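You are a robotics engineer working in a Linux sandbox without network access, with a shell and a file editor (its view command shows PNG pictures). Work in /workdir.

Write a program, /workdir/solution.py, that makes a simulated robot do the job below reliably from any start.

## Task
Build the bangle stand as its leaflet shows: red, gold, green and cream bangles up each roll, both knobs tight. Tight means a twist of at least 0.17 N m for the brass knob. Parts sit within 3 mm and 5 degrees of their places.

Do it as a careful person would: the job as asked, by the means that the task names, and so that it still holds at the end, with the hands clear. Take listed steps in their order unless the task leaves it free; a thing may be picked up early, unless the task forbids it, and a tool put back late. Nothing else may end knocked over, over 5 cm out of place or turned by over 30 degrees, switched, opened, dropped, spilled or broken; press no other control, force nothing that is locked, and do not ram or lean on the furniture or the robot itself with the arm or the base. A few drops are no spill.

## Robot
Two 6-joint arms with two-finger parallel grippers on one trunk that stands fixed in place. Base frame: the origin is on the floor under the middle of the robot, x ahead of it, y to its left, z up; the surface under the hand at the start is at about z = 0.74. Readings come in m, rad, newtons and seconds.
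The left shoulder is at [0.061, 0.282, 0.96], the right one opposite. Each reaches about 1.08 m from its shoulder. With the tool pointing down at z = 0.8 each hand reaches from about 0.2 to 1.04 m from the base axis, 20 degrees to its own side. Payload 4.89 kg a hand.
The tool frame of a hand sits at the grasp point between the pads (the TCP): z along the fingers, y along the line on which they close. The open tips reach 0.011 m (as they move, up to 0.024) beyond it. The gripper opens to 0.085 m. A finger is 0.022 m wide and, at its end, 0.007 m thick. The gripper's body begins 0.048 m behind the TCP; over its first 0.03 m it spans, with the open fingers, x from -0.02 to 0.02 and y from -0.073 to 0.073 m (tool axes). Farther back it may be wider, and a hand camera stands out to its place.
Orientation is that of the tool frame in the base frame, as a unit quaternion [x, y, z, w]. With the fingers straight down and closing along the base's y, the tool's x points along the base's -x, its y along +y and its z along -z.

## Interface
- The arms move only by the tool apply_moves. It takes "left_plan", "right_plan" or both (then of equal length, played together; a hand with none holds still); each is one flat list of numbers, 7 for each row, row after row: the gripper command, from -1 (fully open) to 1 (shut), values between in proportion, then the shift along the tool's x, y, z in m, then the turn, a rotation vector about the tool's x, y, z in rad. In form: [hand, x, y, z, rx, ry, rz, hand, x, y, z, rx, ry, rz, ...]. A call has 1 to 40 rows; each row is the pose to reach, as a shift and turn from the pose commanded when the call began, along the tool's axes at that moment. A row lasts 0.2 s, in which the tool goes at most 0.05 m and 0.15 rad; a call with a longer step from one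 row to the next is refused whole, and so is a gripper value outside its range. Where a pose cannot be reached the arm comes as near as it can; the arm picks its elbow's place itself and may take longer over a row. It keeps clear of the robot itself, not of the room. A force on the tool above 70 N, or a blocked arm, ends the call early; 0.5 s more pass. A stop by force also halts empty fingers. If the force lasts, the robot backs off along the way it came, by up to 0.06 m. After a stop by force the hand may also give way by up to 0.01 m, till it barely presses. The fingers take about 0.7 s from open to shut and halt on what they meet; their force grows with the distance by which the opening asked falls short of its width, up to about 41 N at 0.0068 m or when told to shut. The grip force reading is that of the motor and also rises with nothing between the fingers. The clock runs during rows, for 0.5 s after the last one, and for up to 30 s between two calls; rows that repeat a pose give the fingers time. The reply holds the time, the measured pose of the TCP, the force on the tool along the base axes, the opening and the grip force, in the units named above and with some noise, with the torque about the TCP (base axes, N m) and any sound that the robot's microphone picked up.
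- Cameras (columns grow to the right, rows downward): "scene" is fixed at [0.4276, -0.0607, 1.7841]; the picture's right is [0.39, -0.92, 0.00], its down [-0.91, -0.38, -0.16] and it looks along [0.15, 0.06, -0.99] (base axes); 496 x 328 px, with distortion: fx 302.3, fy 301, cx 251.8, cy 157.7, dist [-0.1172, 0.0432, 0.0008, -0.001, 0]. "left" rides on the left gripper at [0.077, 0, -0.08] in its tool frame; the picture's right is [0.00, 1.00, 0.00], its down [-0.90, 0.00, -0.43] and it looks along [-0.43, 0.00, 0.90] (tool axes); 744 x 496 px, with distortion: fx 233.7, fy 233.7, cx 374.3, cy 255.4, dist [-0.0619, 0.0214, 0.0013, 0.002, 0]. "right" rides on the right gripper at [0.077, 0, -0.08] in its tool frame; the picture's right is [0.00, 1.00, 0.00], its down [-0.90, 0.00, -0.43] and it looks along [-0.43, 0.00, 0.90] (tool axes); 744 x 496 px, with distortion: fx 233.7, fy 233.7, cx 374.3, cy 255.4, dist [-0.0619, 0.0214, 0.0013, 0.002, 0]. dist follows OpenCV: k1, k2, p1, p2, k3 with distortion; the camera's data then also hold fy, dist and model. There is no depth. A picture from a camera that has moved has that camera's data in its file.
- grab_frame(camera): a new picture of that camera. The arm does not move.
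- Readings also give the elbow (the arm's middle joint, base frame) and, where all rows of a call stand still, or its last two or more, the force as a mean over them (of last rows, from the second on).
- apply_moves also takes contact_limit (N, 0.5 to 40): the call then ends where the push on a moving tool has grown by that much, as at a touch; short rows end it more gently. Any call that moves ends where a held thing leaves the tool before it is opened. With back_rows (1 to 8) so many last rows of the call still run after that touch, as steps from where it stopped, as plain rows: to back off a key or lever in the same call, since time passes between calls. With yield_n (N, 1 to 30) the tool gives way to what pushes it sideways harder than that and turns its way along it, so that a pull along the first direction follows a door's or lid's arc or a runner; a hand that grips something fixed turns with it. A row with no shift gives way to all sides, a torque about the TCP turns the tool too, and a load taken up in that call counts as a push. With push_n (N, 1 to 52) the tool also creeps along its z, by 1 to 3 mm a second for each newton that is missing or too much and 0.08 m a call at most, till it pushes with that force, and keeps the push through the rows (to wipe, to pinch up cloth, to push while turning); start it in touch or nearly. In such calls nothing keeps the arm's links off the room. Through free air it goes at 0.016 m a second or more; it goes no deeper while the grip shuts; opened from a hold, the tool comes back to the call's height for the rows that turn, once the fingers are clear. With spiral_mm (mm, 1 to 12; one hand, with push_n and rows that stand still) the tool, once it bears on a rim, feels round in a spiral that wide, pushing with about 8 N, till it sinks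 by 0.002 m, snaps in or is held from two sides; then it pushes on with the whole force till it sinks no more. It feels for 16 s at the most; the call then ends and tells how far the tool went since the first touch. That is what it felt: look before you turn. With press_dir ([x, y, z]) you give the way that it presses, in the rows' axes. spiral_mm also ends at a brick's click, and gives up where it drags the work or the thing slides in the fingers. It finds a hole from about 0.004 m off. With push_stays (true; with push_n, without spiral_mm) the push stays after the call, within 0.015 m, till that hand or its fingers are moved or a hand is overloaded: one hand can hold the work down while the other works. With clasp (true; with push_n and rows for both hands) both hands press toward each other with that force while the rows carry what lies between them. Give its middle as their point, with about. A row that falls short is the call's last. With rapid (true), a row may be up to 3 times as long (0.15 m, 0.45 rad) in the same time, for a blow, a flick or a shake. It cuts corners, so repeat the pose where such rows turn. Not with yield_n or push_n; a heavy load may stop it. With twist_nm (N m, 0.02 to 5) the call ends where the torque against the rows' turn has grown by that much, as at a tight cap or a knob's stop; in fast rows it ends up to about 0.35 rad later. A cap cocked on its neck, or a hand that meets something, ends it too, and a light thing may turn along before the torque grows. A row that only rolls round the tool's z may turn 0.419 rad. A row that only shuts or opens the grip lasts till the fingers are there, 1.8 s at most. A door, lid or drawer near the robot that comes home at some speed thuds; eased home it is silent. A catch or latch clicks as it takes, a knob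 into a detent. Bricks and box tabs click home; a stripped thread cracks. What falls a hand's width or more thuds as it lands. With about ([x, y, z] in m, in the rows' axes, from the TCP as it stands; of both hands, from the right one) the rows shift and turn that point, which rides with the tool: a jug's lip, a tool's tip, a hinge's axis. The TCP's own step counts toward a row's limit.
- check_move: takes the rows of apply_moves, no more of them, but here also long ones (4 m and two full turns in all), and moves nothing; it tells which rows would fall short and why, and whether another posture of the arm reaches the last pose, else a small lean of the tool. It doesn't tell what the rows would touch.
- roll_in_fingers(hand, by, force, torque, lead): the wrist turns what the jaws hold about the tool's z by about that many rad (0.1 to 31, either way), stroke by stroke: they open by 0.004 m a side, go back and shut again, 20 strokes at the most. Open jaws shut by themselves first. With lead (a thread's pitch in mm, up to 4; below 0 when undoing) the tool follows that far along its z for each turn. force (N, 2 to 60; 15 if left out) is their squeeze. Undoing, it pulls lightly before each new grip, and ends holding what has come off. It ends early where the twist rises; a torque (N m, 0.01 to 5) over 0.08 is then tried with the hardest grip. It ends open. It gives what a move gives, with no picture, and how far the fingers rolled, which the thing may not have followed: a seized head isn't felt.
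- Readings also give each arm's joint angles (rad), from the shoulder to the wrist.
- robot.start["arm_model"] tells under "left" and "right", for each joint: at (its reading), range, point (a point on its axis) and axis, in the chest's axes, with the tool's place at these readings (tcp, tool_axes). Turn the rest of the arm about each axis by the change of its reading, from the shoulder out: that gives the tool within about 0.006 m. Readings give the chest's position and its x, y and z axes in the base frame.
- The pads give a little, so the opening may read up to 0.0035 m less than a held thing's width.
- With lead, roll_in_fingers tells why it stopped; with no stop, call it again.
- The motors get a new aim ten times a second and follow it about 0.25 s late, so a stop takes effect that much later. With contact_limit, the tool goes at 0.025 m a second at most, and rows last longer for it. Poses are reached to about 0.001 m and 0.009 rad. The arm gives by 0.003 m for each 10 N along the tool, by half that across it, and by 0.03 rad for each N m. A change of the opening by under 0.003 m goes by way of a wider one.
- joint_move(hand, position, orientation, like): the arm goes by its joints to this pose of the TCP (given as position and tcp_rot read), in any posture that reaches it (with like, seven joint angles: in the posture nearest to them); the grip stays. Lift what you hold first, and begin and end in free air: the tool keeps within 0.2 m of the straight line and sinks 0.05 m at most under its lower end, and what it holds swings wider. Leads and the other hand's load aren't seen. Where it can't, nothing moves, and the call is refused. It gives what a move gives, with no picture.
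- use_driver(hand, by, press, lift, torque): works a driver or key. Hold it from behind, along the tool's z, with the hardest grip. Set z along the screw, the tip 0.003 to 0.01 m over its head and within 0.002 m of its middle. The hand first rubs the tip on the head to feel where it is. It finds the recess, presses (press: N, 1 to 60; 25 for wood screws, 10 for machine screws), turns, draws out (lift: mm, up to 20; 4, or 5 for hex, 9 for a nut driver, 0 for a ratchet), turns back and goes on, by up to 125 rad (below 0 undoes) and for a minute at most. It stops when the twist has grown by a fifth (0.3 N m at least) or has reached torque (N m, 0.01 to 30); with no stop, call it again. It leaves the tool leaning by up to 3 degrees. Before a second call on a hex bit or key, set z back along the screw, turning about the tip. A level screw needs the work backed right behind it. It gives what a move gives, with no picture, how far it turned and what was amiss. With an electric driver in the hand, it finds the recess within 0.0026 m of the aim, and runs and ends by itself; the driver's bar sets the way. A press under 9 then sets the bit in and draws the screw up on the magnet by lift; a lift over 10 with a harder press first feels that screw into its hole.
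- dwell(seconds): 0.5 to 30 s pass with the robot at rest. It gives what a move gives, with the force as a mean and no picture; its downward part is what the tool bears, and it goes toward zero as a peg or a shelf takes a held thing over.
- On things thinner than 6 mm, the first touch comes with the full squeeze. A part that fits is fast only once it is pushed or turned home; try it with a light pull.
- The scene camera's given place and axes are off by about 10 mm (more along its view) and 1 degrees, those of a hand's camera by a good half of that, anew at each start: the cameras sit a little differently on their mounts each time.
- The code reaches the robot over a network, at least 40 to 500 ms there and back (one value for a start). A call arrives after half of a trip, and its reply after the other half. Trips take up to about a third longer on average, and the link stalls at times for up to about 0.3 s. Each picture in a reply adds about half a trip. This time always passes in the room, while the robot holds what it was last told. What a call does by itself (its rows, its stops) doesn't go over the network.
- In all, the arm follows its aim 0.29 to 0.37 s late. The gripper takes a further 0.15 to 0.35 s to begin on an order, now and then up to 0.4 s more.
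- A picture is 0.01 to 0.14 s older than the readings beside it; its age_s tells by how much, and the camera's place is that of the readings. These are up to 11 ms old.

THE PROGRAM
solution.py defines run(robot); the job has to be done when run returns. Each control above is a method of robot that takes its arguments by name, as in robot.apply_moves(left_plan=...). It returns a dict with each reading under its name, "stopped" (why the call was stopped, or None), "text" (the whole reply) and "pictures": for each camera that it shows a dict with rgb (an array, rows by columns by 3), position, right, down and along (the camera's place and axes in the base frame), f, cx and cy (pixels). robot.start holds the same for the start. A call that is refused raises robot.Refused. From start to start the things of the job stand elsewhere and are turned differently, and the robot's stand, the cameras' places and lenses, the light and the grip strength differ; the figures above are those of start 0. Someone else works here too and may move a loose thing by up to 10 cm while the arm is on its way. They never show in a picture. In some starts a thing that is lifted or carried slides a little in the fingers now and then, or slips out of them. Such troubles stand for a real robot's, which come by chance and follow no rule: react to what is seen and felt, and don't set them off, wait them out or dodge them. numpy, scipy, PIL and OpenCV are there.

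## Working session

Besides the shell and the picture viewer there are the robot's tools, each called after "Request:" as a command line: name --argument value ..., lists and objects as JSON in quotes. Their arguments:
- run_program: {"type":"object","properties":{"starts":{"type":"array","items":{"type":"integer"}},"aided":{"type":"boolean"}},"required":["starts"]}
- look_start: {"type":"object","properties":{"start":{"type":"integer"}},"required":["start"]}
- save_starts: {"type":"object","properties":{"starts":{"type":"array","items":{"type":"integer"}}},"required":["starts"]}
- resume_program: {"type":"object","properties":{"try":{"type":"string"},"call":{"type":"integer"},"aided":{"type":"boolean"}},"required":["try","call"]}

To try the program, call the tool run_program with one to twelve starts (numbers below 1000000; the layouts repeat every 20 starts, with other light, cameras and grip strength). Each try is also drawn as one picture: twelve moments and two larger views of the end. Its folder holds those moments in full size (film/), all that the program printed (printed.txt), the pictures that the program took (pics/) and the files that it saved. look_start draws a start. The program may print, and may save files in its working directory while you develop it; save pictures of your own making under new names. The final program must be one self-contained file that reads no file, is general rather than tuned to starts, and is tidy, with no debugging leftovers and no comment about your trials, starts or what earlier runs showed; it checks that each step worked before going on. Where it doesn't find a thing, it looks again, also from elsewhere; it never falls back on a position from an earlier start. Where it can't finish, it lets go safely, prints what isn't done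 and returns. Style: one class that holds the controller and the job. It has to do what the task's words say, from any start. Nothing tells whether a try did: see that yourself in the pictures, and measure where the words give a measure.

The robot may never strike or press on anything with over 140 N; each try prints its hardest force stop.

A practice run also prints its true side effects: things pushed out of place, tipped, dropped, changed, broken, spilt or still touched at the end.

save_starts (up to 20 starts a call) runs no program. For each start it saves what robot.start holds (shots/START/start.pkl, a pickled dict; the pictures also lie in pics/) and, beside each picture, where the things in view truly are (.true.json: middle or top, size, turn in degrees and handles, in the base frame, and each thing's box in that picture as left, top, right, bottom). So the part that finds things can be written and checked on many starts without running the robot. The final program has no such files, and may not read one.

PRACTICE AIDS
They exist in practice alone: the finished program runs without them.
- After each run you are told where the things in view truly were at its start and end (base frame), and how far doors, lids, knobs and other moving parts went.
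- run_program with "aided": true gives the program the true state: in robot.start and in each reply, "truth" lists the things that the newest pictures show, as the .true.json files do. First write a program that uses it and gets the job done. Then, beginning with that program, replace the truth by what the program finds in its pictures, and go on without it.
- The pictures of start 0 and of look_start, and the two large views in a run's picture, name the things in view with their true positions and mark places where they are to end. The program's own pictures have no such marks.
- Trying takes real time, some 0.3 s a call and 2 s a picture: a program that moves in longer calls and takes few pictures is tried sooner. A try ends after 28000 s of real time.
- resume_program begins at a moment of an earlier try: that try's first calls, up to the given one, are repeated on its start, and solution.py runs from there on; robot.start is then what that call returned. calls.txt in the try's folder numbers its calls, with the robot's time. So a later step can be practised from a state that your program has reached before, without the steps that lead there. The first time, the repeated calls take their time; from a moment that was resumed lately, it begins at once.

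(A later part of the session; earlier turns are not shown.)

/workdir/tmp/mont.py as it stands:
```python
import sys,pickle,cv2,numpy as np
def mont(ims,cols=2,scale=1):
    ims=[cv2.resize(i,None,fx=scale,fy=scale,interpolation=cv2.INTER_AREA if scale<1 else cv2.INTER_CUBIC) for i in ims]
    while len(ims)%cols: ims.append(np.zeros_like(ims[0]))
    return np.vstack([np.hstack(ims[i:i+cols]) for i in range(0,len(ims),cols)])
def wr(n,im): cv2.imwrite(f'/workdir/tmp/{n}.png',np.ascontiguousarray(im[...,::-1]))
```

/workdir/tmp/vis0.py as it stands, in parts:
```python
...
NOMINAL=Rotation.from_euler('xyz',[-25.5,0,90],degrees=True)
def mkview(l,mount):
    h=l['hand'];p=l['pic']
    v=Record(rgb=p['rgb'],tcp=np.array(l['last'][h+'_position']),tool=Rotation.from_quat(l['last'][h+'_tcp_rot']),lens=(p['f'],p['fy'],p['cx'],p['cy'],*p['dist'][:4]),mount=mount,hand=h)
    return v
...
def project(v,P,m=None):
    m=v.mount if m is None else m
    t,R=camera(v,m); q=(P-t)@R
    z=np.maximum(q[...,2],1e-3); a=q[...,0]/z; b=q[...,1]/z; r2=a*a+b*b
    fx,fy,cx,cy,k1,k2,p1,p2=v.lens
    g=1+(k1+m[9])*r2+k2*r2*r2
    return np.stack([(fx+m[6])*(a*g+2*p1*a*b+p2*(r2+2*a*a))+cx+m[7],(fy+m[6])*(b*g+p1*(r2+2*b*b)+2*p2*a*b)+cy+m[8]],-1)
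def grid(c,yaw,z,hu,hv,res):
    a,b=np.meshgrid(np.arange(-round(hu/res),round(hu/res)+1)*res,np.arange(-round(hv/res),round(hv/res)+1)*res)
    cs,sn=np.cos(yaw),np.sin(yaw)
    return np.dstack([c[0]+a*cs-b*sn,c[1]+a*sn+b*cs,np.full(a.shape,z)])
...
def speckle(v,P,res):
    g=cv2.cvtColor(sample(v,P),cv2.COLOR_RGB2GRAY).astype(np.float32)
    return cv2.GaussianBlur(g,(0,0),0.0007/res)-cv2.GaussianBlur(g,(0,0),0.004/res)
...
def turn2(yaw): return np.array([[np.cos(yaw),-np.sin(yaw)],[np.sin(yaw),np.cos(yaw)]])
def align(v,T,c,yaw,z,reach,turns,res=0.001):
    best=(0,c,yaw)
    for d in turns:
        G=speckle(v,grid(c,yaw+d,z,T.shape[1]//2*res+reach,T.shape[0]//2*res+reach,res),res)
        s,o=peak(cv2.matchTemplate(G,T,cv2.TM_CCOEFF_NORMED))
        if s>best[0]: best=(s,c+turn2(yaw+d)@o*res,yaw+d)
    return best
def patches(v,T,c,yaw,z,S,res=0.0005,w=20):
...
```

Request:
run_program --starts '[20,21,22,23,24,25,26,27,28,29]' --aided true

```text
start 20: the program ran to its end; ended at 64 s after 40 calls; force stops 0; side effects: none; picture: runs/012_start20/film.png
truly, at the start (base frame, m): granite base middle [0.681, 0.056, 0.802], turned -85.0 degrees; bangle middle [0.429, 0.21, 0.747], turned -108.0 degrees; bangle middle [0.712, -0.156, 0.747], turned 144.0 degrees; bangle middle [0.774, -0.299, 0.747], turned 118.0 degrees; bangle middle [0.792, -0.05, 0.747], turned 94.0 degrees; bangle middle [0.679, 0.283, 0.747], turned 172.0 degrees; bangle middle [0.562, -0.263, 0.747], turned 33.0 degrees; bangle middle [0.552, 0.131, 0.747], turned -78.0 degrees; bangle middle [0.8, 0.14, 0.747], turned -110.0 degrees; flocked roll middle [0.539, 0.264, 0.779], turned 170.0 degrees; flocked roll middle [0.816, -0.157, 0.779], turned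 10.0 degrees; carrying bar middle [0.533, -0.031, 0.746], turned -110.0 degrees; brass knob middle [0.783, 0.304, 0.751], turned 158.0 degrees; brass knob middle [0.561, -0.15, 0.751], turned 160.0 degrees; duster middle [0.633, 0.484, 0.746], its own corners [[0.551, 0.399, 0.744], [0.711, 0.405, 0.741], [0.699, 0.563, 0.743], [0.545, 0.558, 0.741]], 80% lying open; leg clamp middle [0.62, -0.405, 0.744], turned 0.0 degrees
truly, at the end (base frame, m): granite base middle [0.681, 0.056, 0.802], turned -85.0 degrees; bangle middle [0.429, 0.21, 0.747], turned -108.0 degrees; bangle middle [0.712, -0.156, 0.747], turned 144.0 degrees; bangle middle [0.774, -0.299, 0.747], turned 118.0 degrees; bangle middle [0.792, -0.05, 0.747], turned 94.0 degrees; bangle middle [0.679, 0.283, 0.747], turned 172.0 degrees; bangle middle [0.562, -0.263, 0.747], turned 33.0 degrees; bangle middle [0.552, 0.131, 0.747], turned -78.0 degrees; bangle middle [0.8, 0.14, 0.747], turned -110.0 degrees; flocked roll middle [0.539, 0.264, 0.779], turned 170.0 degrees; flocked roll middle [0.816, -0.157, 0.779], turned 10.0 degrees; carrying bar middle [0.533, -0.031, 0.746], turned -110.0 degrees; brass knob middle [0.783, 0.304, 0.751], turned 158.0 degrees; brass knob middle [0.561, -0.15, 0.751], turned 160.0 degrees; desk board middle [0.46, -0.565, 0.755], turned -90.0 degrees; leg clamp middle [0.62, -0.457, 0.744], turned 0.0 degrees
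{'stopped': None, 'text': 'left hand would fall short: row 1 (row 1: joint 3 at its end (1 is at the shoulder); short by 0.202 m and 0.0 rad; no clear posture reaches the last pose from here)', 'left hand would fall short': 'row 1 (row 1: joint 3 at its end (1 is at the shoulder); short by 0.202 m and 0.0 rad; no clear posture reaches the last pose from here)', 'pictures': {}}
{'at': [0.00593, 0.0082, 0.0, 1.96384, 1.97205, 1.5708, 0.00593], 'range': [[-2.96706, 2.96706], [-1.65806, 1.95477], [0.0, 0.0], [0.03491, 2.86234], [-1.15192, 4.76475], [-2.96706, 2.96706], [-3.05433, 3.05433]], 'point': [[0.06, 0.42, 0.0], [0.0592, 0.282, 0.0], [0.0592, 0.282, 0.0], [0.0635, 0.413, 0.425], [0.4243, 0.4108, 0.2719], [0.4236, 0.2838, 0.2719], [0.5236, 0.2832, 0.1719]], 'axis': [[0.0, 0.0, -1.0], [0.006, 1.0, 0.0], [0.0, 0.0, 0.0], [0.006, 1.0, 0.0], [-0.006, -1.0, 0.0], [1.0, -0.006, 0.0], [0.0, 0.0, 1.0]], 'slides': [False, False, False, False, False, False, False], 'tcp': [0.5236, 0.2832, 0.0299], 'tool_axes': [[-1.0, 0.0, 0.0], [0.0, 1.0, 0.0], [0.0, 0.0, -1.0]]}

start 21: the program ran to its end; ended at 62 s after 40 calls; force stops 0; side effects: none; picture: runs/012_start21/film.png
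truly, at the start (base frame, m): granite base middle [0.629, -0.04, 0.802], turned -99.0 degrees; bangle middle [0.594, 0.231, 0.747], turned -93.0 degrees; bangle middle [0.46, -0.168, 0.747], turned -122.0 degrees; bangle middle [0.582, -0.256, 0.747], turned 35.0 degrees; bangle middle [0.613, 0.131, 0.747], turned 156.0 degrees; bangle middle [0.505, 0.186, 0.747], turned 62.0 degrees; bangle middle [0.754, -0.098, 0.747], turned 98.0 degrees; bangle middle [0.737, -0.28, 0.747], turned -20.0 degrees; bangle middle [0.882, 0.263, 0.747], turned 31.0 degrees; flocked roll middle [0.764, 0.121, 0.779], turned 92.0 degrees; flocked roll middle [0.775, -0.015, 0.779], turned -109.0 degrees; carrying bar middle [0.458, -0.02, 0.746], turned -38.0 degrees; brass knob middle [0.722, 0.208, 0.751], turned -29.0 degrees; brass knob middle [0.551, -0.412, 0.751], turned -25.0 degrees; clamp screw middle [0.62, -0.505, 0.754], turned 90.0 degrees; leg clamp middle [0.57, -0.505, 0.744], turned 0.0 degrees
truly, at the end (base frame, m): granite base middle [0.629, -0.04, 0.802], turned -99.0 degrees; bangle middle [0.594, 0.231, 0.747], turned -93.0 degrees; bangle middle [0.46, -0.168, 0.747], turned -122.0 degrees; bangle middle [0.582, -0.256, 0.747], turned 35.0 degrees; bangle middle [0.613, 0.131, 0.747], turned 156.0 degrees; bangle middle [0.505, 0.186, 0.747], turned 62.0 degrees; bangle middle [0.754, -0.098, 0.747], turned 98.0 degrees; bangle middle [0.737, -0.28, 0.747], turned -20.0 degrees; bangle middle [0.882, 0.263, 0.747], turned 31.0 degrees; flocked roll middle [0.764, 0.121, 0.779], turned 92.0 degrees; flocked roll middle [0.775, -0.015, 0.779], turned -109.0 degrees; carrying bar middle [0.458, -0.02, 0.746], turned -38.0 degrees; brass knob middle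 [0.722, 0.208, 0.751], turned -29.0 degrees; brass knob middle [0.551, -0.412, 0.751], turned -25.0 degrees; leg clamp middle [0.57, -0.505, 0.744], turned 0.0 degrees; sleeved shaft middle [0.55, 0.569, 0.746], turned -88.0 degrees
{'stopped': None, 'text': 'left hand would fall short: row 1 (row 1: joint 3 at its end (1 is at the shoulder); short by 0.202 m and 0.0 rad; no clear posture reaches the last pose from here)', 'left hand would fall short': 'row 1 (row 1: joint 3 at its end (1 is at the shoulder); short by 0.202 m and 0.0 rad; no clear posture reaches the last pose from here)', 'pictures': {}}
{'at': [0.2063, 0.06388, 0.0, 1.75179, 1.81567, 1.5708, 0.20665], 'range': [[-2.96706, 2.96706], [-1.65806, 1.95477], [0.0, 0.0], [0.03491, 2.86234], [-1.15192, 4.76475], [-2.96706, 2.96706], [-3.05433, 3.05433]], 'point': [[0.06, 0.42, 0.0], [0.0317, 0.2849, 0.0], [0.0317, 0.2849, 0.0], [0.0851, 0.4076, 0.4241], [0.4574, 0.3297, 0.3291], [0.4313, 0.2054, 0.3291], [0.5292, 0.1849, 0.2291]], 'axis': [[0.0, 0.0, -1.0], [0.2049, 0.9788, 0.0], [0.0, 0.0, 0.0], [0.2049, 0.9788, 0.0], [-0.2049, -0.9788, 0.0], [0.9788, -0.2049, 0.0], [0.0, 0.0001, 1.0]], 'slides': [False, False, False, False, False, False, False], 'tcp': [0.5292, 0.1849, 0.0871], 'tool_axes': [[-1.0, -0.0004, 0.0], [-0.0004, 1.0, -0.0001], [0.0, -0.0001, -1.0]]}

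start 22: the program ran to its end; ended at 65 s after 40 calls; force stops 0; side effects: none; picture: runs/012_start22/film.png
truly, at the start (base frame, m): granite base middle [0.535, -0.07, 0.802], turned 2.0 degrees; bangle middle [0.588, 0.172, 0.747], turned 79.0 degrees; bangle middle [0.75, -0.465, 0.747], turned -92.0 degrees; bangle middle [0.462, -0.36, 0.747], turned 93.0 degrees; bangle middle [0.319, 0.007, 0.747], turned 112.0 degrees; bangle middle [0.402, 0.189, 0.747], turned -8.0 degrees; bangle middle [0.592, -0.403, 0.747], turned 71.0 degrees; bangle middle [0.542, -0.209, 0.747], turned -173.0 degrees; bangle middle [0.578, 0.079, 0.747], turned -10.0 degrees; flocked roll middle [0.707, -0.115, 0.779], turned -95.0 degrees; flocked roll middle [0.628, -0.226, 0.779], turned -132.0 degrees; carrying bar middle [0.409, -0.219, 0.746], turned 91.0 degrees; brass knob middle [0.682, 0.192, 0.751], turned -158.0 degrees; brass knob middle [0.349, -0.265, 0.751], turned 106.0 degrees; duster middle [0.533, 0.334, 0.746], its own corners [[0.451, 0.249, 0.744], [0.611, 0.255, 0.741], [0.599, 0.413, 0.743], [0.445, 0.408, 0.741]], 80% lying open; clamp screw middle [0.57, -0.555, 0.754], turned 90.0 degrees
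truly, at the end (base frame, m): granite base middle [0.535, -0.07, 0.802], turned 2.0 degrees; bangle middle [0.588, 0.172, 0.747], turned 79.0 degrees; bangle middle [0.75, -0.465, 0.747], turned -92.0 degrees; bangle middle [0.462, -0.36, 0.747], turned 93.0 degrees; bangle middle [0.319, 0.007, 0.747], turned 112.0 degrees; bangle middle [0.402, 0.189, 0.747], turned -8.0 degrees; bangle middle [0.592, -0.403, 0.747], turned 71.0 degrees; bangle middle [0.542, -0.209, 0.747], turned -173.0 degrees; bangle middle [0.578, 0.079, 0.747], turned -10.0 degrees; flocked roll middle [0.707, -0.115, 0.779], turned -95.0 degrees; flocked roll middle [0.628, -0.226, 0.779], turned -132.0 degrees; carrying bar middle [0.409, -0.219, 0.746], turned 91.0 degrees; brass knob middle [0.682, 0.192, 0.751], turned -158.0 degrees; brass knob middle [0.349, -0.265, 0.751], turned 106.0 degrees; sleeved shaft middle [0.5, 0.519, 0.746], turned -88.0 degrees; socket handle middle [0.555, 0.502, 0.751], turned 87.0 degrees
{'stopped': None, 'text': 'left hand would fall short: row 1 (row 1: joint 3 at its end (1 is at the shoulder); short by 0.202 m and 0.0 rad; no clear posture reaches the last pose from here)', 'left hand would fall short': 'row 1 (row 1: joint 3 at its end (1 is at the shoulder); short by 0.202 m and 0.0 rad; no clear posture reaches the last pose from here)', 'pictures': {}}
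{'at': [0.27943, 0.14434, 0.0, 1.68477, 1.82945, 1.57062, 0.2796], 'range': [[-2.96706, 2.96706], [-1.65806, 1.95477], [0.0, 0.0], [0.03491, 2.86234], [-1.15192, 4.76475], [-2.96706, 2.96706], [-3.05433, 3.05433]], 'point': [[0.06, 0.42, 0.0], [0.0219, 0.2874, 0.0], [0.0219, 0.2874, 0.0], [0.1168, 0.3964, 0.4206], [0.4811, 0.2919, 0.3204], [0.4461, 0.1698, 0.3204], [0.5422, 0.1422, 0.2205]], 'axis': [[0.0, 0.0, -1.0], [0.2758, 0.9612, 0.0], [0.0, 0.0, 0.0], [0.2758, 0.9612, 0.0], [-0.2758, -0.9612, 0.0], [0.9612, -0.2758, 0.0003], [-0.0002, 0.0003, 1.0]], 'slides': [False, False, False, False, False, False, False], 'tcp': [0.5422, 0.1421, 0.0784], 'tool_axes': [[-1.0, -0.0001, -0.0002], [-0.0001, 1.0, -0.0003], [0.0002, -0.0003, -1.0]]}

start 23: the program ran to its end; ended at 69 s after 40 calls; force stops 0; side effects: none; picture: runs/012_start23/film.png
truly, at the start (base frame, m): granite base middle [0.639, 0.025, 0.802], turned -101.0 degrees; bangle middle [0.598, 0.263, 0.747], turned -16.0 degrees; bangle middle [0.59, -0.143, 0.747], turned 86.0 degrees; bangle middle [0.653, -0.354, 0.747], turned 168.0 degrees; bangle middle [0.771, -0.081, 0.747], turned 94.0 degrees; bangle middle [0.44, 0.056, 0.747], turned -141.0 degrees; bangle middle [0.678, -0.265, 0.747], turned 168.0 degrees; bangle middle [0.554, -0.289, 0.747], turned -180.0 degrees; bangle middle [0.416, 0.207, 0.747], turned -76.0 degrees; flocked roll middle [0.762, 0.087, 0.779], turned -158.0 degrees; flocked roll middle [0.805, -0.265, 0.779], turned 164.0 degrees; carrying bar middle [0.462, -0.113, 0.746], turned 33.0 degrees; brass knob middle [0.759, 0.202, 0.751], turned -70.0 degrees; brass knob middle [0.791, -0.161, 0.751], turned 68.0 degrees; clamp screw middle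 [0.62, -0.455, 0.754], turned 90.0 degrees; clamp screw middle [0.62, -0.485, 0.754], turned 90.0 degrees
truly, at the end (base frame, m): granite base middle [0.639, 0.025, 0.802], turned -101.0 degrees; bangle middle [0.598, 0.263, 0.747], turned -16.0 degrees; bangle middle [0.59, -0.143, 0.747], turned 86.0 degrees; bangle middle [0.653, -0.354, 0.747], turned 168.0 degrees; bangle middle [0.771, -0.081, 0.747], turned 94.0 degrees; bangle middle [0.44, 0.056, 0.747], turned -141.0 degrees; bangle middle [0.678, -0.265, 0.747], turned 168.0 degrees; bangle middle [0.554, -0.289, 0.747], turned -180.0 degrees; bangle middle [0.416, 0.207, 0.747], turned -76.0 degrees; flocked roll middle [0.762, 0.087, 0.779], turned -158.0 degrees; flocked roll middle [0.805, -0.265, 0.779], turned 164.0 degrees; carrying bar middle [0.462, -0.113, 0.746], turned 33.0 degrees; brass knob middle [0.759, 0.202, 0.751], turned -70.0 degrees; brass knob middle [0.791, -0.161, 0.751], turned 68.0 degrees; leg clamp middle [0.57, -0.455, 0.744], turned 0.0 degrees; desk board middle [0.41, -0.615, 0.755], turned -90.0 degrees
{'stopped': None, 'text': 'left hand would fall short: row 1 (row 1: joint 3 at its end (1 is at the shoulder); short by 0.202 m and 0.0 rad; no clear posture reaches the last pose from here)', 'left hand would fall short': 'row 1 (row 1: joint 3 at its end (1 is at the shoulder); short by 0.202 m and 0.0 rad; no clear posture reaches the last pose from here)', 'pictures': {}}
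{'at': [0.29985, 0.19565, 0.0, 1.73521, 1.93103, 1.57062, 0.30037], 'range': [[-2.96706, 2.96706], [-1.65806, 1.95477], [0.0, 0.0], [0.03491, 2.86234], [-1.15192, 4.76475], [-2.96706, 2.96706], [-3.05433, 3.05433]], 'point': [[0.06, 0.42, 0.0], [0.0192, 0.2882, 0.0], [0.0192, 0.2882, 0.0], [0.1369, 0.3889, 0.4169], [0.4874, 0.2805, 0.2788], [0.4499, 0.1592, 0.2788], [0.5454, 0.1296, 0.1788]], 'axis': [[0.0, 0.0, -1.0], [0.2954, 0.9554, 0.0], [0.0, 0.0, 0.0], [0.2954, 0.9554, 0.0], [-0.2954, -0.9554, 0.0], [0.9554, -0.2954, 0.0], [0.0, 0.0001, 1.0]], 'slides': [False, False, False, False, False, False, False], 'tcp': [0.5454, 0.1296, 0.0367], 'tool_axes': [[-1.0, -0.0004, 0.0], [-0.0004, 1.0, -0.0001], [0.0, -0.0001, -1.0]]}

start 24: the program ran to its end; ended at 66 s after 40 calls; force stops 0; side effects: none; picture: runs/012_start24/film.png
truly, at the start (base frame, m): granite base middle [0.585, 0.005, 0.802], turned -91.0 degrees; bangle middle [0.381, 0.041, 0.747], turned -13.0 degrees; bangle middle [0.372, -0.089, 0.747], turned -25.0 degrees; bangle middle [0.699, -0.294, 0.747], turned 74.0 degrees; bangle middle [0.578, 0.174, 0.747], turned 165.0 degrees; bangle middle [0.472, 0.179, 0.747], turned -171.0 degrees; bangle middle [0.557, -0.173, 0.747], turned 111.0 degrees; bangle middle [0.439, -0.248, 0.747], turned 154.0 degrees; bangle middle [0.701, 0.132, 0.747], turned 20.0 degrees; flocked roll middle [0.694, 0.027, 0.779], turned -54.0 degrees; flocked roll middle [0.685, -0.136, 0.779], turned -98.0 degrees; carrying bar middle [0.5, 0.01, 0.746], turned -88.0 degrees; brass knob middle [0.481, 0.278, 0.751], turned -126.0 degrees; brass knob middle [0.453, -0.323, 0.751], turned 138.0 degrees; clamp screw middle [0.57, -0.455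, 0.754], turned 90.0 degrees; clamp screw middle [0.57, -0.485, 0.754], turned 90.0 degrees
truly, at the end (base frame, m): granite base middle [0.585, 0.005, 0.802], turned -91.0 degrees; bangle middle [0.381, 0.041, 0.747], turned -13.0 degrees; bangle middle [0.372, -0.089, 0.747], turned -25.0 degrees; bangle middle [0.699, -0.294, 0.747], turned 74.0 degrees; bangle middle [0.578, 0.174, 0.747], turned 165.0 degrees; bangle middle [0.472, 0.179, 0.747], turned -171.0 degrees; bangle middle [0.557, -0.173, 0.747], turned 111.0 degrees; bangle middle [0.439, -0.248, 0.747], turned 154.0 degrees; bangle middle [0.701, 0.132, 0.747], turned 20.0 degrees; flocked roll middle [0.694, 0.027, 0.779], turned -54.0 degrees; flocked roll middle [0.685, -0.136, 0.779], turned -98.0 degrees; carrying bar middle [0.5, 0.01, 0.746], turned -88.0 degrees; brass knob middle [0.481, 0.278, 0.751], turned -126.0 degrees; brass knob middle [0.453, -0.323, 0.751], turned 138.0 degrees; leg clamp middle [0.52, -0.455, 0.744], turned 0.0 degrees; duster middle [0.533, 0.434, 0.746], its own corners [[0.451, 0.349, 0.744], [0.611, 0.355, 0.741], [0.599, 0.513, 0.743], [0.445, 0.508, 0.741]], 80% lying open
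{'stopped': None, 'text': 'left hand would fall short: row 1 (row 1: joint 3 at its end (1 is at the shoulder); short by 0.202 m and 0.0 rad; no clear posture reaches the last pose from here)', 'left hand would fall short': 'row 1 (row 1: joint 3 at its end (1 is at the shoulder); short by 0.202 m and 0.0 rad; no clear posture reaches the last pose from here)', 'pictures': {}}
{'at': [0.09093, 0.28693, 0.0, 1.45281, 1.73974, 1.5708, 0.09093], 'range': [[-2.96706, 2.96706], [-1.65806, 1.95477], [0.0, 0.0], [0.03491, 2.86234], [-1.15192, 4.76475], [-2.96706, 2.96706], [-3.05433, 3.05433]], 'point': [[0.06, 0.42, 0.0], [0.0475, 0.2826, 0.0], [0.0475, 0.2826, 0.0], [0.1792, 0.4021, 0.4076], [0.564, 0.367, 0.3417], [0.5525, 0.2406, 0.3417], [0.652, 0.2315, 0.2417]], 'axis': [[0.0, 0.0, -1.0], [0.0908, 0.9959, 0.0], [0.0, 0.0, 0.0], [0.0908, 0.9959, 0.0], [-0.0908, -0.9959, 0.0], [0.9959, -0.0908, 0.0], [0.0, 0.0001, 1.0]], 'slides': [False, False, False, False, False, False, False], 'tcp': [0.6521, 0.2315, 0.0997], 'tool_axes': [[-1.0, 0.0, 0.0], [0.0, 1.0, -0.0001], [0.0, -0.0001, -1.0]]}

start 25: the program ran to its end; ended at 67 s after 40 calls; force stops 0; side effects: none; picture: runs/012_start25/film.png
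truly, at the start (base frame, m): granite base middle [0.699, 0.055, 0.802], turned -91.0 degrees; bangle middle [0.877, 0.325, 0.747], turned -46.0 degrees; bangle middle [0.787, -0.134, 0.747], turned -47.0 degrees; bangle middle [0.524, -0.06, 0.747], turned 46.0 degrees; bangle middle [0.527, 0.177, 0.747], turned -143.0 degrees; bangle middle [0.685, 0.226, 0.747], turned 176.0 degrees; bangle middle [0.742, -0.23, 0.747], turned 11.0 degrees; bangle middle [0.554, -0.161, 0.747], turned 165.0 degrees; bangle middle [0.7, 0.334, 0.747], turned -165.0 degrees; flocked roll middle [0.607, 0.341, 0.779], turned 129.0 degrees; flocked roll middle [0.806, 0.106, 0.779], turned -61.0 degrees; carrying bar middle [0.494, 0.071, 0.746], turned 171.0 degrees; brass knob middle [0.761, 0.25, 0.751], turned -112.0 degrees; brass knob middle [0.786, -0.045, 0.751], turned 154.0 degrees; duster middle [0.633, 0.484, 0.746], its own corners [[0.551, 0.399, 0.744], [0.711, 0.405, 0.741], [0.699, 0.563, 0.743], [0.545, 0.558, 0.741]], 80% lying open; rag tray middle [0.8, 0.48, 0.757], turned -90.0 degrees
truly, at the end (base frame, m): granite base middle [0.699, 0.055, 0.802], turned -91.0 degrees; bangle middle [0.877, 0.325, 0.747], turned -46.0 degrees; bangle middle [0.787, -0.134, 0.747], turned -47.0 degrees; bangle middle [0.524, -0.06, 0.747], turned 46.0 degrees; bangle middle [0.527, 0.177, 0.747], turned -143.0 degrees; bangle middle [0.685, 0.226, 0.747], turned 176.0 degrees; bangle middle [0.742, -0.23, 0.747], turned 11.0 degrees; bangle middle [0.554, -0.161, 0.747], turned 165.0 degrees; bangle middle [0.7, 0.334, 0.747], turned -165.0 degrees; flocked roll middle [0.607, 0.341, 0.779], turned 129.0 degrees; flocked roll middle [0.806, 0.106, 0.779], turned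 -61.0 degrees; carrying bar middle [0.494, 0.071, 0.746], turned 171.0 degrees; brass knob middle [0.761, 0.25, 0.751], turned -112.0 degrees; brass knob middle [0.786, -0.045, 0.751], turned 154.0 degrees; desk board middle [0.46, -0.565, 0.755], turned -90.0 degrees; leg clamp middle [0.62, -0.457, 0.744], turned 0.0 degrees
{'stopped': None, 'text': 'left hand would fall short: row 1 (row 1: joint 3 at its end (1 is at the shoulder); short by 0.202 m and 0.0 rad; no clear posture reaches the last pose from here)', 'left hand would fall short': 'row 1 (row 1: joint 3 at its end (1 is at the shoulder); short by 0.202 m and 0.0 rad; no clear posture reaches the last pose from here)', 'pictures': {}}
{'at': [-0.21572, 0.31084, 0.0, 1.52664, 1.83748, 1.5708, -0.21572], 'range': [[-2.96706, 2.96706], [-1.65806, 1.95477], [0.0, 0.0], [0.03491, 2.86234], [-1.15192, 4.76475], [-2.96706, 2.96706], [-3.05433, 3.05433]], 'point': [[0.06, 0.42, 0.0], [0.0896, 0.2852, 0.0], [0.0896, 0.2852, 0.0], [0.1885, 0.441, 0.4046], [0.5579, 0.522, 0.3013], [0.5851, 0.3979, 0.3013], [0.6827, 0.4193, 0.2013]], 'axis': [[0.0, 0.0, -1.0], [-0.2141, 0.9768, 0.0], [0.0, 0.0, 0.0], [-0.2141, 0.9768, 0.0], [0.2141, -0.9768, 0.0], [0.9768, 0.2141, 0.0], [0.0, 0.0, 1.0]], 'slides': [False, False, False, False, False, False, False], 'tcp': [0.6827, 0.4193, 0.0593], 'tool_axes': [[-1.0, 0.0, 0.0], [0.0, 1.0, 0.0], [0.0, 0.0, -1.0]]}

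start 26: the program ran to its end; ended at 61 s after 40 calls; force stops 0; side effects: none; picture: runs/012_start26/film.png
truly, at the start (base frame, m): granite base middle [0.737, 0.065, 0.802], turned -92.0 degrees; bangle middle [0.574, 0.24, 0.747], turned -147.0 degrees; bangle middle [0.653, -0.204, 0.747], turned 75.0 degrees; bangle middle [0.876, -0.223, 0.747], turned -24.0 degrees; bangle middle [0.638, 0.344, 0.747], turned 93.0 degrees; bangle middle [0.668, 0.216, 0.747], turned 177.0 degrees; bangle middle [0.548, -0.057, 0.747], turned 4.0 degrees; bangle middle [0.593, 0.121, 0.747], turned 122.0 degrees; bangle middle [0.846, 0.262, 0.747], turned 19.0 degrees; flocked roll middle [0.88, 0.075, 0.779], turned -20.0 degrees; flocked roll middle [0.745, -0.141, 0.779], turned -33.0 degrees; carrying bar middle [0.577, 0.011, 0.746], turned 1.0 degrees; brass knob middle [0.836, 0.159, 0.751], turned 51.0 degrees; brass knob middle [0.831, 0.008, 0.751], turned 96.0 degrees; leg clamp middle [0.67, -0.405, 0.744], turned 0.0 degrees; clamp screw middle [0.72, -0.405, 0.754], turned 90.0 degrees
truly, at the end (base frame, m): granite base middle [0.737, 0.065, 0.802], turned -92.0 degrees; bangle middle [0.574, 0.24, 0.747], turned -147.0 degrees; bangle middle [0.653, -0.204, 0.747], turned 75.0 degrees; bangle middle [0.876, -0.223, 0.747], turned -24.0 degrees; bangle middle [0.638, 0.344, 0.747], turned 93.0 degrees; bangle middle [0.668, 0.216, 0.747], turned 177.0 degrees; bangle middle [0.548, -0.057, 0.747], turned 4.0 degrees; bangle middle [0.593, 0.121, 0.747], turned 122.0 degrees; bangle middle [0.846, 0.262, 0.747], turned 19.0 degrees; flocked roll middle [0.88, 0.075, 0.779], turned -20.0 degrees; flocked roll middle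 [0.745, -0.141, 0.779], turned -33.0 degrees; carrying bar middle [0.577, 0.011, 0.746], turned 1.0 degrees; brass knob middle [0.836, 0.159, 0.751], turned 51.0 degrees; brass knob middle [0.831, 0.008, 0.751], turned 96.0 degrees; desk board middle [0.51, -0.565, 0.755], turned -90.0 degrees; leg clamp middle [0.67, -0.457, 0.744], turned 0.0 degrees
{'stopped': None, 'text': 'left hand would fall short: row 1 (row 1: joint 3 at its end (1 is at the shoulder); short by 0.202 m and 0.0 rad; no clear posture reaches the last pose from here)', 'left hand would fall short': 'row 1 (row 1: joint 3 at its end (1 is at the shoulder); short by 0.202 m and 0.0 rad; no clear posture reaches the last pose from here)', 'pictures': {}}
{'at': [0.11275, 0.2323, 0.0, 1.51495, 1.74725, 1.5708, 0.11275], 'range': [[-2.96706, 2.96706], [-1.65806, 1.95477], [0.0, 0.0], [0.03491, 2.86234], [-1.15192, 4.76475], [-2.96706, 2.96706], [-3.05433, 3.05433]], 'point': [[0.06, 0.42, 0.0], [0.0445, 0.2829, 0.0], [0.0445, 0.2829, 0.0], [0.1564, 0.402, 0.4136], [0.5399, 0.3586, 0.3448], [0.5256, 0.2324, 0.3448], [0.625, 0.2212, 0.2448]], 'axis': [[0.0, 0.0, -1.0], [0.1125, 0.9936, 0.0], [0.0, 0.0, 0.0], [0.1125, 0.9936, 0.0], [-0.1125, -0.9936, 0.0], [0.9936, -0.1125, 0.0001], [-0.0001, 0.0001, 1.0]], 'slides': [False, False, False, False, False, False, False], 'tcp': [0.625, 0.2211, 0.1028], 'tool_axes': [[-1.0, 0.0, -0.0001], [0.0, 1.0, -0.0001], [0.0001, -0.0001, -1.0]]}

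start 27: the program ran to its end; ended at 62 s after 40 calls; force stops 0; side effects: none; picture: runs/012_start27/film.png
truly, at the start (base frame, m): granite base middle [0.562, -0.114, 0.802], turned -102.0 degrees; bangle middle [0.38, -0.045, 0.747], turned -66.0 degrees; bangle middle [0.718, -0.455, 0.747], turned 54.0 degrees; bangle middle [0.709, -0.332, 0.747], turned -62.0 degrees; bangle middle [0.606, 0.099, 0.747], turned 178.0 degrees; bangle middle [0.432, -0.15, 0.747], turned 178.0 degrees; bangle middle [0.376, -0.253, 0.747], turned 54.0 degrees; bangle middle [0.495, -0.287, 0.747], turned 177.0 degrees; bangle middle [0.574, 0.181, 0.747], turned -87.0 degrees; flocked roll middle [0.701, -0.074, 0.779], turned -6.0 degrees; flocked roll middle [0.684, -0.219, 0.779], turned 49.0 degrees; carrying bar middle [0.427, 0.102, 0.746], turned -114.0 degrees; brass knob middle [0.534, 0.057, 0.751], turned 69.0 degrees; brass knob middle [0.579, -0.407, 0.751], turned 160.0 degrees; clamp screw middle [0.57, -0.555, 0.754], turned 90.0 degrees; leg clamp middle [0.52, -0.555, 0.744], turned 0.0 degrees
truly, at the end (base frame, m): granite base middle [0.562, -0.114, 0.802], turned -102.0 degrees; bangle middle [0.38, -0.045, 0.747], turned -66.0 degrees; bangle middle [0.718, -0.455, 0.747], turned 54.0 degrees; bangle middle [0.709, -0.332, 0.747], turned -62.0 degrees; bangle middle [0.606, 0.099, 0.747], turned 178.0 degrees; bangle middle [0.432, -0.15, 0.747], turned 178.0 degrees; bangle middle [0.376, -0.253, 0.747], turned 54.0 degrees; bangle middle [0.495, -0.287, 0.747], turned 177.0 degrees; bangle middle [0.574, 0.181, 0.747], turned -87.0 degrees; flocked roll middle [0.701, -0.074, 0.779], turned -6.0 degrees;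 flocked roll middle [0.684, -0.219, 0.779], turned 49.0 degrees; carrying bar middle [0.427, 0.102, 0.746], turned -114.0 degrees; brass knob middle [0.534, 0.057, 0.751], turned 69.0 degrees; brass knob middle [0.579, -0.407, 0.751], turned 160.0 degrees; socket handle middle [0.554, 0.502, 0.751], turned 87.0 degrees; leg clamp middle [0.52, -0.555, 0.744], turned 0.0 degrees
{'stopped': None, 'text': 'left hand would fall short: row 1 (row 1: joint 3 at its end (1 is at the shoulder); short by 0.202 m and 0.0 rad; no clear posture reaches the last pose from here)', 'left hand would fall short': 'row 1 (row 1: joint 3 at its end (1 is at the shoulder); short by 0.202 m and 0.0 rad; no clear posture reaches the last pose from here)', 'pictures': {}}
{'at': [0.28362, 0.26738, 0.0, 1.4769, 1.74428, 1.57062, 0.28397], 'range': [[-2.96706, 2.96706], [-1.65806, 1.95477], [0.0, 0.0], [0.03491, 2.86234], [-1.15192, 4.76475], [-2.96706, 2.96706], [-3.05433, 3.05433]], 'point': [[0.06, 0.42, 0.0], [0.0214, 0.2875, 0.0], [0.0214, 0.2875, 0.0], [0.1658, 0.3819, 0.4099], [0.5365, 0.2738, 0.3423], [0.501, 0.1519, 0.3423], [0.597, 0.1239, 0.2423]], 'axis': [[0.0, 0.0, -1.0], [0.2798, 0.9601, 0.0], [0.0, 0.0, 0.0], [0.2798, 0.9601, 0.0], [-0.2798, -0.9601, 0.0], [0.9601, -0.2798, 0.0], [0.0, 0.0002, 1.0]], 'slides': [False, False, False, False, False, False, False], 'tcp': [0.597, 0.1239, 0.1002], 'tool_axes': [[-1.0, -0.0004, 0.0], [-0.0004, 1.0, -0.0002], [0.0, -0.0002, -1.0]]}

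start 28: the program ran to its end; ended at 63 s after 40 calls; force stops 0; side effects: none; picture: runs/012_start28/film.png
truly, at the start (base frame, m): granite base middle [0.645, -0.037, 0.802], turned 10.0 degrees; bangle middle [0.517, 0.246, 0.747], turned 88.0 degrees; bangle middle [0.63, -0.203, 0.747], turned 124.0 degrees; bangle middle [0.331, -0.217, 0.747], turned -28.0 degrees; bangle middle [0.757, 0.228, 0.747], turned -166.0 degrees; bangle middle [0.399, 0.196, 0.747], turned 163.0 degrees; bangle middle [0.608, -0.346, 0.747], turned 52.0 degrees; bangle middle [0.518, -0.24, 0.747], turned -30.0 degrees; bangle middle [0.633, 0.205, 0.747], turned -113.0 degrees; flocked roll middle [0.648, 0.086, 0.779], turned -19.0 degrees; flocked roll middle [0.757, -0.341, 0.779], turned -94.0 degrees; carrying bar middle [0.451, -0.064, 0.746], turned -127.0 degrees; brass knob middle [0.896, 0.223, 0.751], turned -160.0 degrees; brass knob middle [0.52, -0.323, 0.751], turned 167.0 degrees; clamp screw middle [0.57, -0.505, 0.754], turned 90.0 degrees; leg clamp middle [0.52, -0.505, 0.744], turned 0.0 degrees
truly, at the end (base frame, m): granite base middle [0.645, -0.037, 0.802], turned 10.0 degrees; bangle middle [0.517, 0.246, 0.747], turned 88.0 degrees; bangle middle [0.63, -0.203, 0.747], turned 124.0 degrees; bangle middle [0.331, -0.217, 0.747], turned -28.0 degrees; bangle middle [0.757, 0.228, 0.747], turned -166.0 degrees; bangle middle [0.399, 0.196, 0.747], turned 163.0 degrees; bangle middle [0.608, -0.346, 0.747], turned 52.0 degrees; bangle middle [0.518, -0.24, 0.747], turned -30.0 degrees; bangle middle [0.633, 0.205, 0.747], turned -113.0 degrees; flocked roll middle [0.648, 0.086, 0.779], turned -19.0 degrees; flocked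 roll middle [0.757, -0.341, 0.779], turned -94.0 degrees; carrying bar middle [0.451, -0.064, 0.746], turned -127.0 degrees; brass knob middle [0.52, -0.323, 0.751], turned 167.0 degrees; leg clamp middle [0.52, -0.505, 0.744], turned 0.0 degrees; duster middle [0.533, 0.384, 0.746], its own corners [[0.451, 0.299, 0.744], [0.611, 0.305, 0.741], [0.599, 0.463, 0.743], [0.445, 0.458, 0.741]], 80% lying open; sleeved shaft middle [0.5, 0.569, 0.746], turned -88.0 degrees
{'stopped': None, 'text': 'left hand would fall short: row 1 (row 1: joint 3 at its end (1 is at the shoulder); short by 0.202 m and 0.0 rad; no clear posture reaches the last pose from here)', 'left hand would fall short': 'row 1 (row 1: joint 3 at its end (1 is at the shoulder); short by 0.202 m and 0.0 rad; no clear posture reaches the last pose from here)', 'pictures': {}}
{'at': [0.21188, 0.05027, 0.0, 1.65352, 1.70362, 1.5708, 0.21188], 'range': [[-2.96706, 2.96706], [-1.65806, 1.95477], [0.0, 0.0], [0.03491, 2.86234], [-1.15192, 4.76475], [-2.96706, 2.96706], [-3.05433, 3.05433]], 'point': [[0.06, 0.42, 0.0], [0.031, 0.2851, 0.0], [0.031, 0.2851, 0.0], [0.0794, 0.4087, 0.4245], [0.4593, 0.3269, 0.3725], [0.4325, 0.2028, 0.3725], [0.5303, 0.1817, 0.2725]], 'axis': [[0.0, 0.0, -1.0], [0.2104, 0.9776, 0.0], [0.0, 0.0, 0.0], [0.2104, 0.9776, 0.0], [-0.2104, -0.9776, 0.0], [0.9776, -0.2104, -0.0001], [0.0001, 0.0001, 1.0]], 'slides': [False, False, False, False, False, False, False], 'tcp': [0.5303, 0.1817, 0.1305], 'tool_axes': [[-1.0, 0.0, 0.0001], [0.0, 1.0, -0.0001], [-0.0001, -0.0001, -1.0]]}

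start 29: the program ran to its end; ended at 70 s after 40 calls; force stops 0; side effects: none; picture: runs/012_start29/film.png
truly, at the start (base frame, m): granite base middle [0.613, 0.059, 0.802], turned -90.0 degrees; bangle middle [0.456, 0.32, 0.747], turned -99.0 degrees; bangle middle [0.593, -0.136, 0.747], turned 112.0 degrees; bangle middle [0.457, -0.294, 0.747], turned 68.0 degrees; bangle middle [0.381, -0.093, 0.747], turned 42.0 degrees; bangle middle [0.556, 0.239, 0.747], turned 116.0 degrees; bangle middle [0.41, 0.09, 0.747], turned 129.0 degrees; bangle middle [0.562, -0.258, 0.747], turned 69.0 degrees; bangle middle [0.705, 0.255, 0.747], turned -7.0 degrees; flocked roll middle [0.803, 0.328, 0.779], turned -95.0 degrees; flocked roll middle [0.7, -0.263, 0.779], turned -148.0 degrees; carrying bar middle [0.72, 0.029, 0.746], turned 112.0 degrees; brass knob middle [0.527, 0.164, 0.751], turned 6.0 degrees; brass knob middle [0.473, -0.038, 0.751], turned -170.0 degrees; rag tray middle [0.7, 0.48, 0.757], turned -90.0 degrees; duster middle [0.532, 0.484, 0.746], its own corners [[0.451, 0.4, 0.744], [0.611, 0.405, 0.741], [0.599, 0.563, 0.743], [0.444, 0.558, 0.741]], 80% lying open
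truly, at the end (base frame, m): granite base middle [0.613, 0.059, 0.802], turned -90.0 degrees; bangle middle [0.456, 0.32, 0.747], turned -99.0 degrees; bangle middle [0.593, -0.136, 0.747], turned 112.0 degrees; bangle middle [0.457, -0.294, 0.747], turned 68.0 degrees; bangle middle [0.381, -0.093, 0.747], turned 42.0 degrees; bangle middle [0.556, 0.239, 0.747], turned 116.0 degrees; bangle middle [0.41, 0.09, 0.747], turned 129.0 degrees; bangle middle [0.562, -0.258, 0.747], turned 69.0 degrees; bangle middle [0.705, 0.255, 0.747], turned -7.0 degrees; flocked roll middle [0.803, 0.328, 0.779], turned -95.0 degrees; flocked roll middle [0.7, -0.263, 0.779], turned -148.0 degrees; carrying bar middle [0.72, 0.029, 0.746], turned 112.0 degrees; brass knob middle [0.527, 0.164, 0.751], turned 6.0 degrees; brass knob middle [0.473, -0.038, 0.751], turned -170.0 degrees; leg clamp middle [0.52, -0.457, 0.744], turned 0.0 degrees; leg clamp middle [0.52, -0.405, 0.744], turned 0.0 degrees
{'stopped': None, 'text': 'left hand would fall short: row 1 (row 1: joint 3 at its end (1 is at the shoulder); short by 0.202 m and 0.0 rad; no clear posture reaches the last pose from here)', 'left hand would fall short': 'row 1 (row 1: joint 3 at its end (1 is at the shoulder); short by 0.202 m and 0.0 rad; no clear posture reaches the last pose from here)', 'pictures': {}}
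{'at': [-0.19199, 0.24871, 0.0, 1.54968, 1.79856, 1.5708, -0.19181], 'range': [[-2.96706, 2.96706], [-1.65806, 1.95477], [0.0, 0.0], [0.03491, 2.86234], [-1.15192, 4.76475], [-2.96706, 2.96706], [-3.05433, 3.05433]], 'point': [[0.06, 0.42, 0.0], [0.0863, 0.2845, 0.0], [0.0863, 0.2845, 0.0], [0.1641, 0.4331, 0.4119], [0.5389, 0.506, 0.3234], [0.5632, 0.3813, 0.3234], [0.6613, 0.4004, 0.2234]], 'axis': [[0.0, 0.0, -1.0], [-0.1909, 0.9816, 0.0], [0.0, 0.0, 0.0], [-0.1909, 0.9816, 0.0], [0.1909, -0.9816, 0.0], [0.9816, 0.1909, 0.0], [0.0, 0.0, 1.0]], 'slides': [False, False, False, False, False, False, False], 'tcp': [0.6613, 0.4004, 0.0814], 'tool_axes': [[-1.0, -0.0003, 0.0], [-0.0003, 1.0, 0.0], [0.0, 0.0, -1.0]]}
```

```bash
cd /workdir; cat > tmp/cal2.py <<'E'
import sys,time; sys.path.insert(0,'tmp')
from mont import *
from vis0 import *
np.set_printoptions(suppress=True,linewidth=200)
def setpose(V,Ls,mode):
    Rp=[Rotation.from_matrix(np.array([l['pic']['right'],l['pic']['down'],l['pic']['along']]).T)*NOMINAL.inv() for l in Ls]
    tp=[np.array(l['pic']['position'])-R.apply([0.077,0,-0.08]) for l,R in zip(Ls,Rp)]
    Rr=[Rotation.from_quat(l['last'][l['hand']+'_tcp_rot']) for l in Ls]; tr=[np.array(l['last'][l['hand']+'_position']) for l in Ls]
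    dR=np.array([(a*b.inv()).as_rotvec() for a,b in zip(Rr,Rp)]); dt=np.array(tr)-np.array(tp)
    for i,v in enumerate(V):
        if mode=='read': v.tcp,v.tool=tr[i],Rr[i]
        if mode=='pic': v.tcp,v.tool=tp[i]+dt.mean(0),Rp[i]
        if mode=='fix': v.tcp,v.tool=tp[i]+dt.mean(0),Rotation.from_rotvec(dR.mean(0))*Rp[i]
    return dR,dt
for s in range(20,26):
    L=pickle.load(open(f'runs/012_start{s}/log.pkl','rb'))
    B=[t for t in L[2]['truth'] if t['name']=='granite base'][0]
    for h in ['left','right']:
        m=np.zeros(10); z=0.762
        Ls=[l for l in L if l['hand']==h]; V=[mkview(l,m) for l in Ls]
        dR,dt=setpose(V,Ls,'fix')
        print(s,h,'dR',(dR.mean(0)*1e3).round(1),(dR.std(0)*1e3).round(1),'dt',(dt.mean(0)*1e3).round(1),(dt.std(0)*1e3).round(2))
        ref=V[5]; c=np.array(B['centre'][:2]); yaw=np.radians(B['yaw'])
        for it in range(3):
            T1=speckle(ref,grid(c,yaw,z,0.08,0.032,0.001),0.001); T=speckle(ref,grid(c,yaw,z,0.09,0.04,0.0005),0.0005)
            obs=[]
            for v in V:
                q,cc,yy=align(v,T1,c,yaw,z,0.05 if it==0 else 0.01,np.radians(np.arange(-8,9,2) if it==0 else [0]))
                obs.append({k:project(v,P) for k,P in patches(v,T,cc,yy,z,12 if it==0 else 5).items()} if q>0.25 else {})
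            keys=sorted(k for k in obs[5] if sum(k in o for o in obs)>=3)
            P0=np.array([c+turn2(yaw)@(np.array([i*30,j*28])*0.0005) for i,j in keys])
            I=[[n for n,k in enumerate(keys) if k in o] for o in obs]; U=[np.array([o[k] for k in keys if k in o]).reshape(-1,2) for o in obs]
            for mode in (['fix'] if it<2 else ['read','pic','fix']):
                setpose(V,Ls,mode)
                def f(y):
                    P=np.c_[y[11:].reshape(-1,2),np.full(len(keys),y[10])]
                    return np.concatenate([(project(v,P[i],y[:10])-u).ravel() for v,i,u in zip(V,I,U)])
                r=least_squares(f,np.r_[m,z,P0.ravel()],loss='soft_l1',f_scale=0.3,x_scale='jac',max_nfev=30)
                if it==2: print('   ',mode,'rot',np.degrees(r.x[:3]).round(2),'t',(r.x[3:6]*1000).round(1),'intr',r.x[6:10].round(3),'z',r.x[10].round(4),'rms',np.median(abs(r.fun)).round(3))
            m[:]=r.x[:10]; z=r.x[10]
E
python tmp/cal2.py
```

```text
20 left dR [-0.7 -1.7  0.2] [0.6 0.4 0.5] dt [-0.2  0.6  0.8] [0.17 0.18 0.17]
    read rot [ 0.86  0.71 -0.28] t [ 0.4 -2.2 -8.6] intr [ 0.195 -0.7   -0.698  0.002] z 0.7611 rms 0.064
    pic rot [ 0.66  0.76 -0.3 ] t [ 0.6 -1.8 -9.9] intr [ 0.664 -0.115  0.067 -0.001] z 0.762 rms 0.052
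    fix rot [ 0.71  0.79 -0.28] t [  0.2  -1.9 -10. ] intr [ 0.632 -0.14   0.241 -0.001] z 0.762 rms 0.051
20 right dR [-0.2 -1.6  0.1] [0.5 0.6 0.5] dt [ 1.3  0.2 -0.7] [0.15 0.17 0.12]
    read rot [ 0.48 -0.16 -0.62] t [-3.9  4.7  3.3] intr [-0.362 -0.172 -1.244  0.   ] z 0.7615 rms 0.05
    pic rot [ 0.23 -0.13 -0.58] t [-3.8  4.8  2.2] intr [ 0.065 -0.15  -0.151  0.001] z 0.7616 rms 0.051
    fix rot [ 0.29 -0.13 -0.57] t [-4.1  4.8  2.1] intr [ 0.137 -0.172 -0.076  0.001] z 0.7616 rms 0.049
21 left dR [-0.6 -0.5 -0.7] [0.8 0.5 0.6] dt [ 0.3 -0.6  0.7] [0.15 0.1  0.15]
    read rot [ 0.16 -0.49 -0.2 ] t [-2.6 -3.2  9.1] intr [-0.61  -0.274 -0.77  -0.   ] z 0.7622 rms 0.111
    pic rot [-0.   -0.65 -0.21] t [-2.1 -2.8  8. ] intr [ 0.241 -0.804 -0.299  0.001] z 0.762 rms 0.057
    fix rot [ 0.02 -0.63 -0.23] t [-2.1 -3.   7.8] intr [ 0.393 -0.886 -0.276  0.002] z 0.762 rms 0.057
21 right dR [-0.4 -0.5 -0.7] [0.7 0.7 0.7] dt [-1.3 -0.3 -0.9] [0.09 0.15 0.19]
    read rot [0.26 0.33 0.36] t [-5.2 -0.3  0.4] intr [-0.089 -0.409 -0.823 -0.   ] z 0.7619 rms 0.053
    pic rot [0.27 0.2  0.4 ] t [-5.3  0.2  0. ] intr [ 0.039 -0.469 -0.535 -0.   ] z 0.7621 rms 0.038
    fix rot [0.28 0.21 0.38] t [-5.5  0.1  0.2] intr [-0.128 -0.551 -0.474 -0.001] z 0.7622 rms 0.04
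22 left dR [ 0.3  0.1 -0.7] [0.6 0.4 0.5] dt [-0.7  0.5  1.1] [0.2  0.11 0.13]
    read rot [-0.38  0.76 -0.35] t [-1.6  1.5 -5.4] intr [-0.202 -0.737 -0.802  0.   ] z 0.7612 rms 0.033
    pic rot [-0.32  0.63 -0.34] t [-2.4  1.8 -5.7] intr [-0.453 -1.062 -0.643 -0.   ] z 0.7625 rms 0.034
    fix rot [-0.28  0.61 -0.36] t [-2.3  1.8 -5.7] intr [-0.429 -1.103 -0.914  0.001] z 0.7625 rms 0.034
22 right dR [ 0.2 -0.5 -0.6] [0.5 0.7 0.7] dt [ 1.7  0.7 -1.3] [0.2  0.16 0.15]
    read rot [ 0.42 -0.05 -0.27] t [1.4 2.6 9.3] intr [ 0.117 -0.369 -0.55   0.001] z 0.7617 rms 0.04
    pic rot [ 0.66 -0.02 -0.23] t [0.9 2.1 8.6] intr [ 0.444 -0.425 -1.099  0.003] z 0.7626 rms 0.061
    fix rot [ 0.65 -0.03 -0.25] t [0.7 2.1 8.6] intr [ 0.335 -0.456 -0.928  0.003] z 0.7627 rms 0.056
23 left dR [-0.1 -0.1 -0.7] [1.  0.6 0.7] dt [0.1 0.5 0.7] [0.1  0.09 0.14]
    read rot [ 0.25  0.07 -0.01] t [ 0.5 -4.6 -0.3] intr [ 0.541 -1.258 -0.654  0.003] z 0.7616 rms 0.057
    pic rot [0.14 0.16 0.01] t [ 0.2 -4.4 -0.2] intr [ 0.153 -0.804 -0.423  0.   ] z 0.7617 rms 0.04
    fix rot [ 0.15  0.15 -0.01] t [ 0.3 -4.4 -0.3] intr [ 0.297 -0.866 -0.44   0.001] z 0.7617 rms 0.039
23 right dR [-0.2  0.3 -0.1] [0.7 0.9 0.9] dt [ 0.9 -0.8 -0.9] [0.11 0.13 0.18]
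    read rot [ 0.16  0.41 -0.29] t [ 3.3 -3.7 -2. ] intr [ 0.005 -0.534  0.144 -0.001] z 0.7622 rms 0.081
    pic rot [ 0.3   0.55 -0.32] t [ 3.1 -4.1 -2.6] intr [ 0.75  -0.162 -0.201  0.001] z 0.762 rms 0.051
    fix rot [ 0.29  0.56 -0.32] t [ 3.2 -4.2 -2.5] intr [ 0.73  -0.179 -0.223  0.001] z 0.762 rms 0.052
24 left dR [ 2.8 -2.7  1.3] [0.6 0.4 0.8] dt [-0.4  1.   1.2] [0.14 0.14 0.17]
    read rot [ 0.32  0.23 -0.06] t [ 8.1 -5.6 -9.2] intr [-0.776 -0.24  -1.208 -0.001] z 0.7618 rms 0.056
    pic rot [ 0.15  0.34 -0.08] t [  8.9  -6.5 -11. ] intr [ 0.153 -0.537 -0.616  0.   ] z 0.762 rms 0.049
    fix rot [ 0.23  0.26 -0.08] t [  8.1  -5.8 -10.7] intr [-0.259 -0.239 -0.452 -0.001] z 0.7621 rms 0.055
24 right dR [ 2.2 -2.9  1.8] [0.6 0.7 0.5] dt [ 1.7  0.9 -1.1] [0.14 0.2  0.14]
    read rot [-0.31 -0.34 -0.24] t [-0.2  0.1 -1.1] intr [ 0.122  0.264  0.439 -0.001] z 0.7619 rms 0.073
    pic rot [ 0.08 -0.35 -0.27] t [ 0.2 -1.4  0.2] intr [-0.33  -1.189 -1.759  0.   ] z 0.7621 rms 0.055
    fix rot [ 0.11 -0.41 -0.25] t [-0.2 -0.8 -0.4] intr [ 0.109 -0.885 -1.342  0.   ] z 0.7621 rms 0.034
25 left dR [-1.9  0.8  0.4] [0.6 0.5 0.7] dt [-0.5  0.5  0.9] [0.12 0.1  0.14]
    read rot [-0.04  0.72 -0.22] t [-4.5 -1.8 16.9] intr [-0.874  0.26  -0.673 -0.001] z 0.762 rms 0.07
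    pic rot [-0.01  0.52 -0.31] t [-4.  -1.3 16.2] intr [-0.025 -0.131 -0.894 -0.   ] z 0.7621 rms 0.036
    fix rot [-0.07  0.58 -0.26] t [-3.9 -1.7 16.2] intr [-0.013 -0.241 -0.757 -0.   ] z 0.7621 rms 0.035
25 right dR [-1.6  0.6  0.7] [0.7 0.8 0.6] dt [ 1.4  0.1 -1.2] [0.17 0.1  0.17]
    read rot [ 0.33 -0.02 -0.85] t [-2.5  1.  -6.5] intr [ 0.028 -0.098 -0.94   0.001] z 0.7615 rms 0.069
    pic rot [ 0.35 -0.09 -0.89] t [-3.4  1.1 -7.4] intr [ 0.328 -0.321  0.055 -0.001] z 0.7617 rms 0.052
    fix rot [ 0.35 -0.02 -0.84] t [-3.2  0.7 -7.4] intr [ 0.366 -0.369 -0.138 -0.   ] z 0.7616 rms 0.044
```

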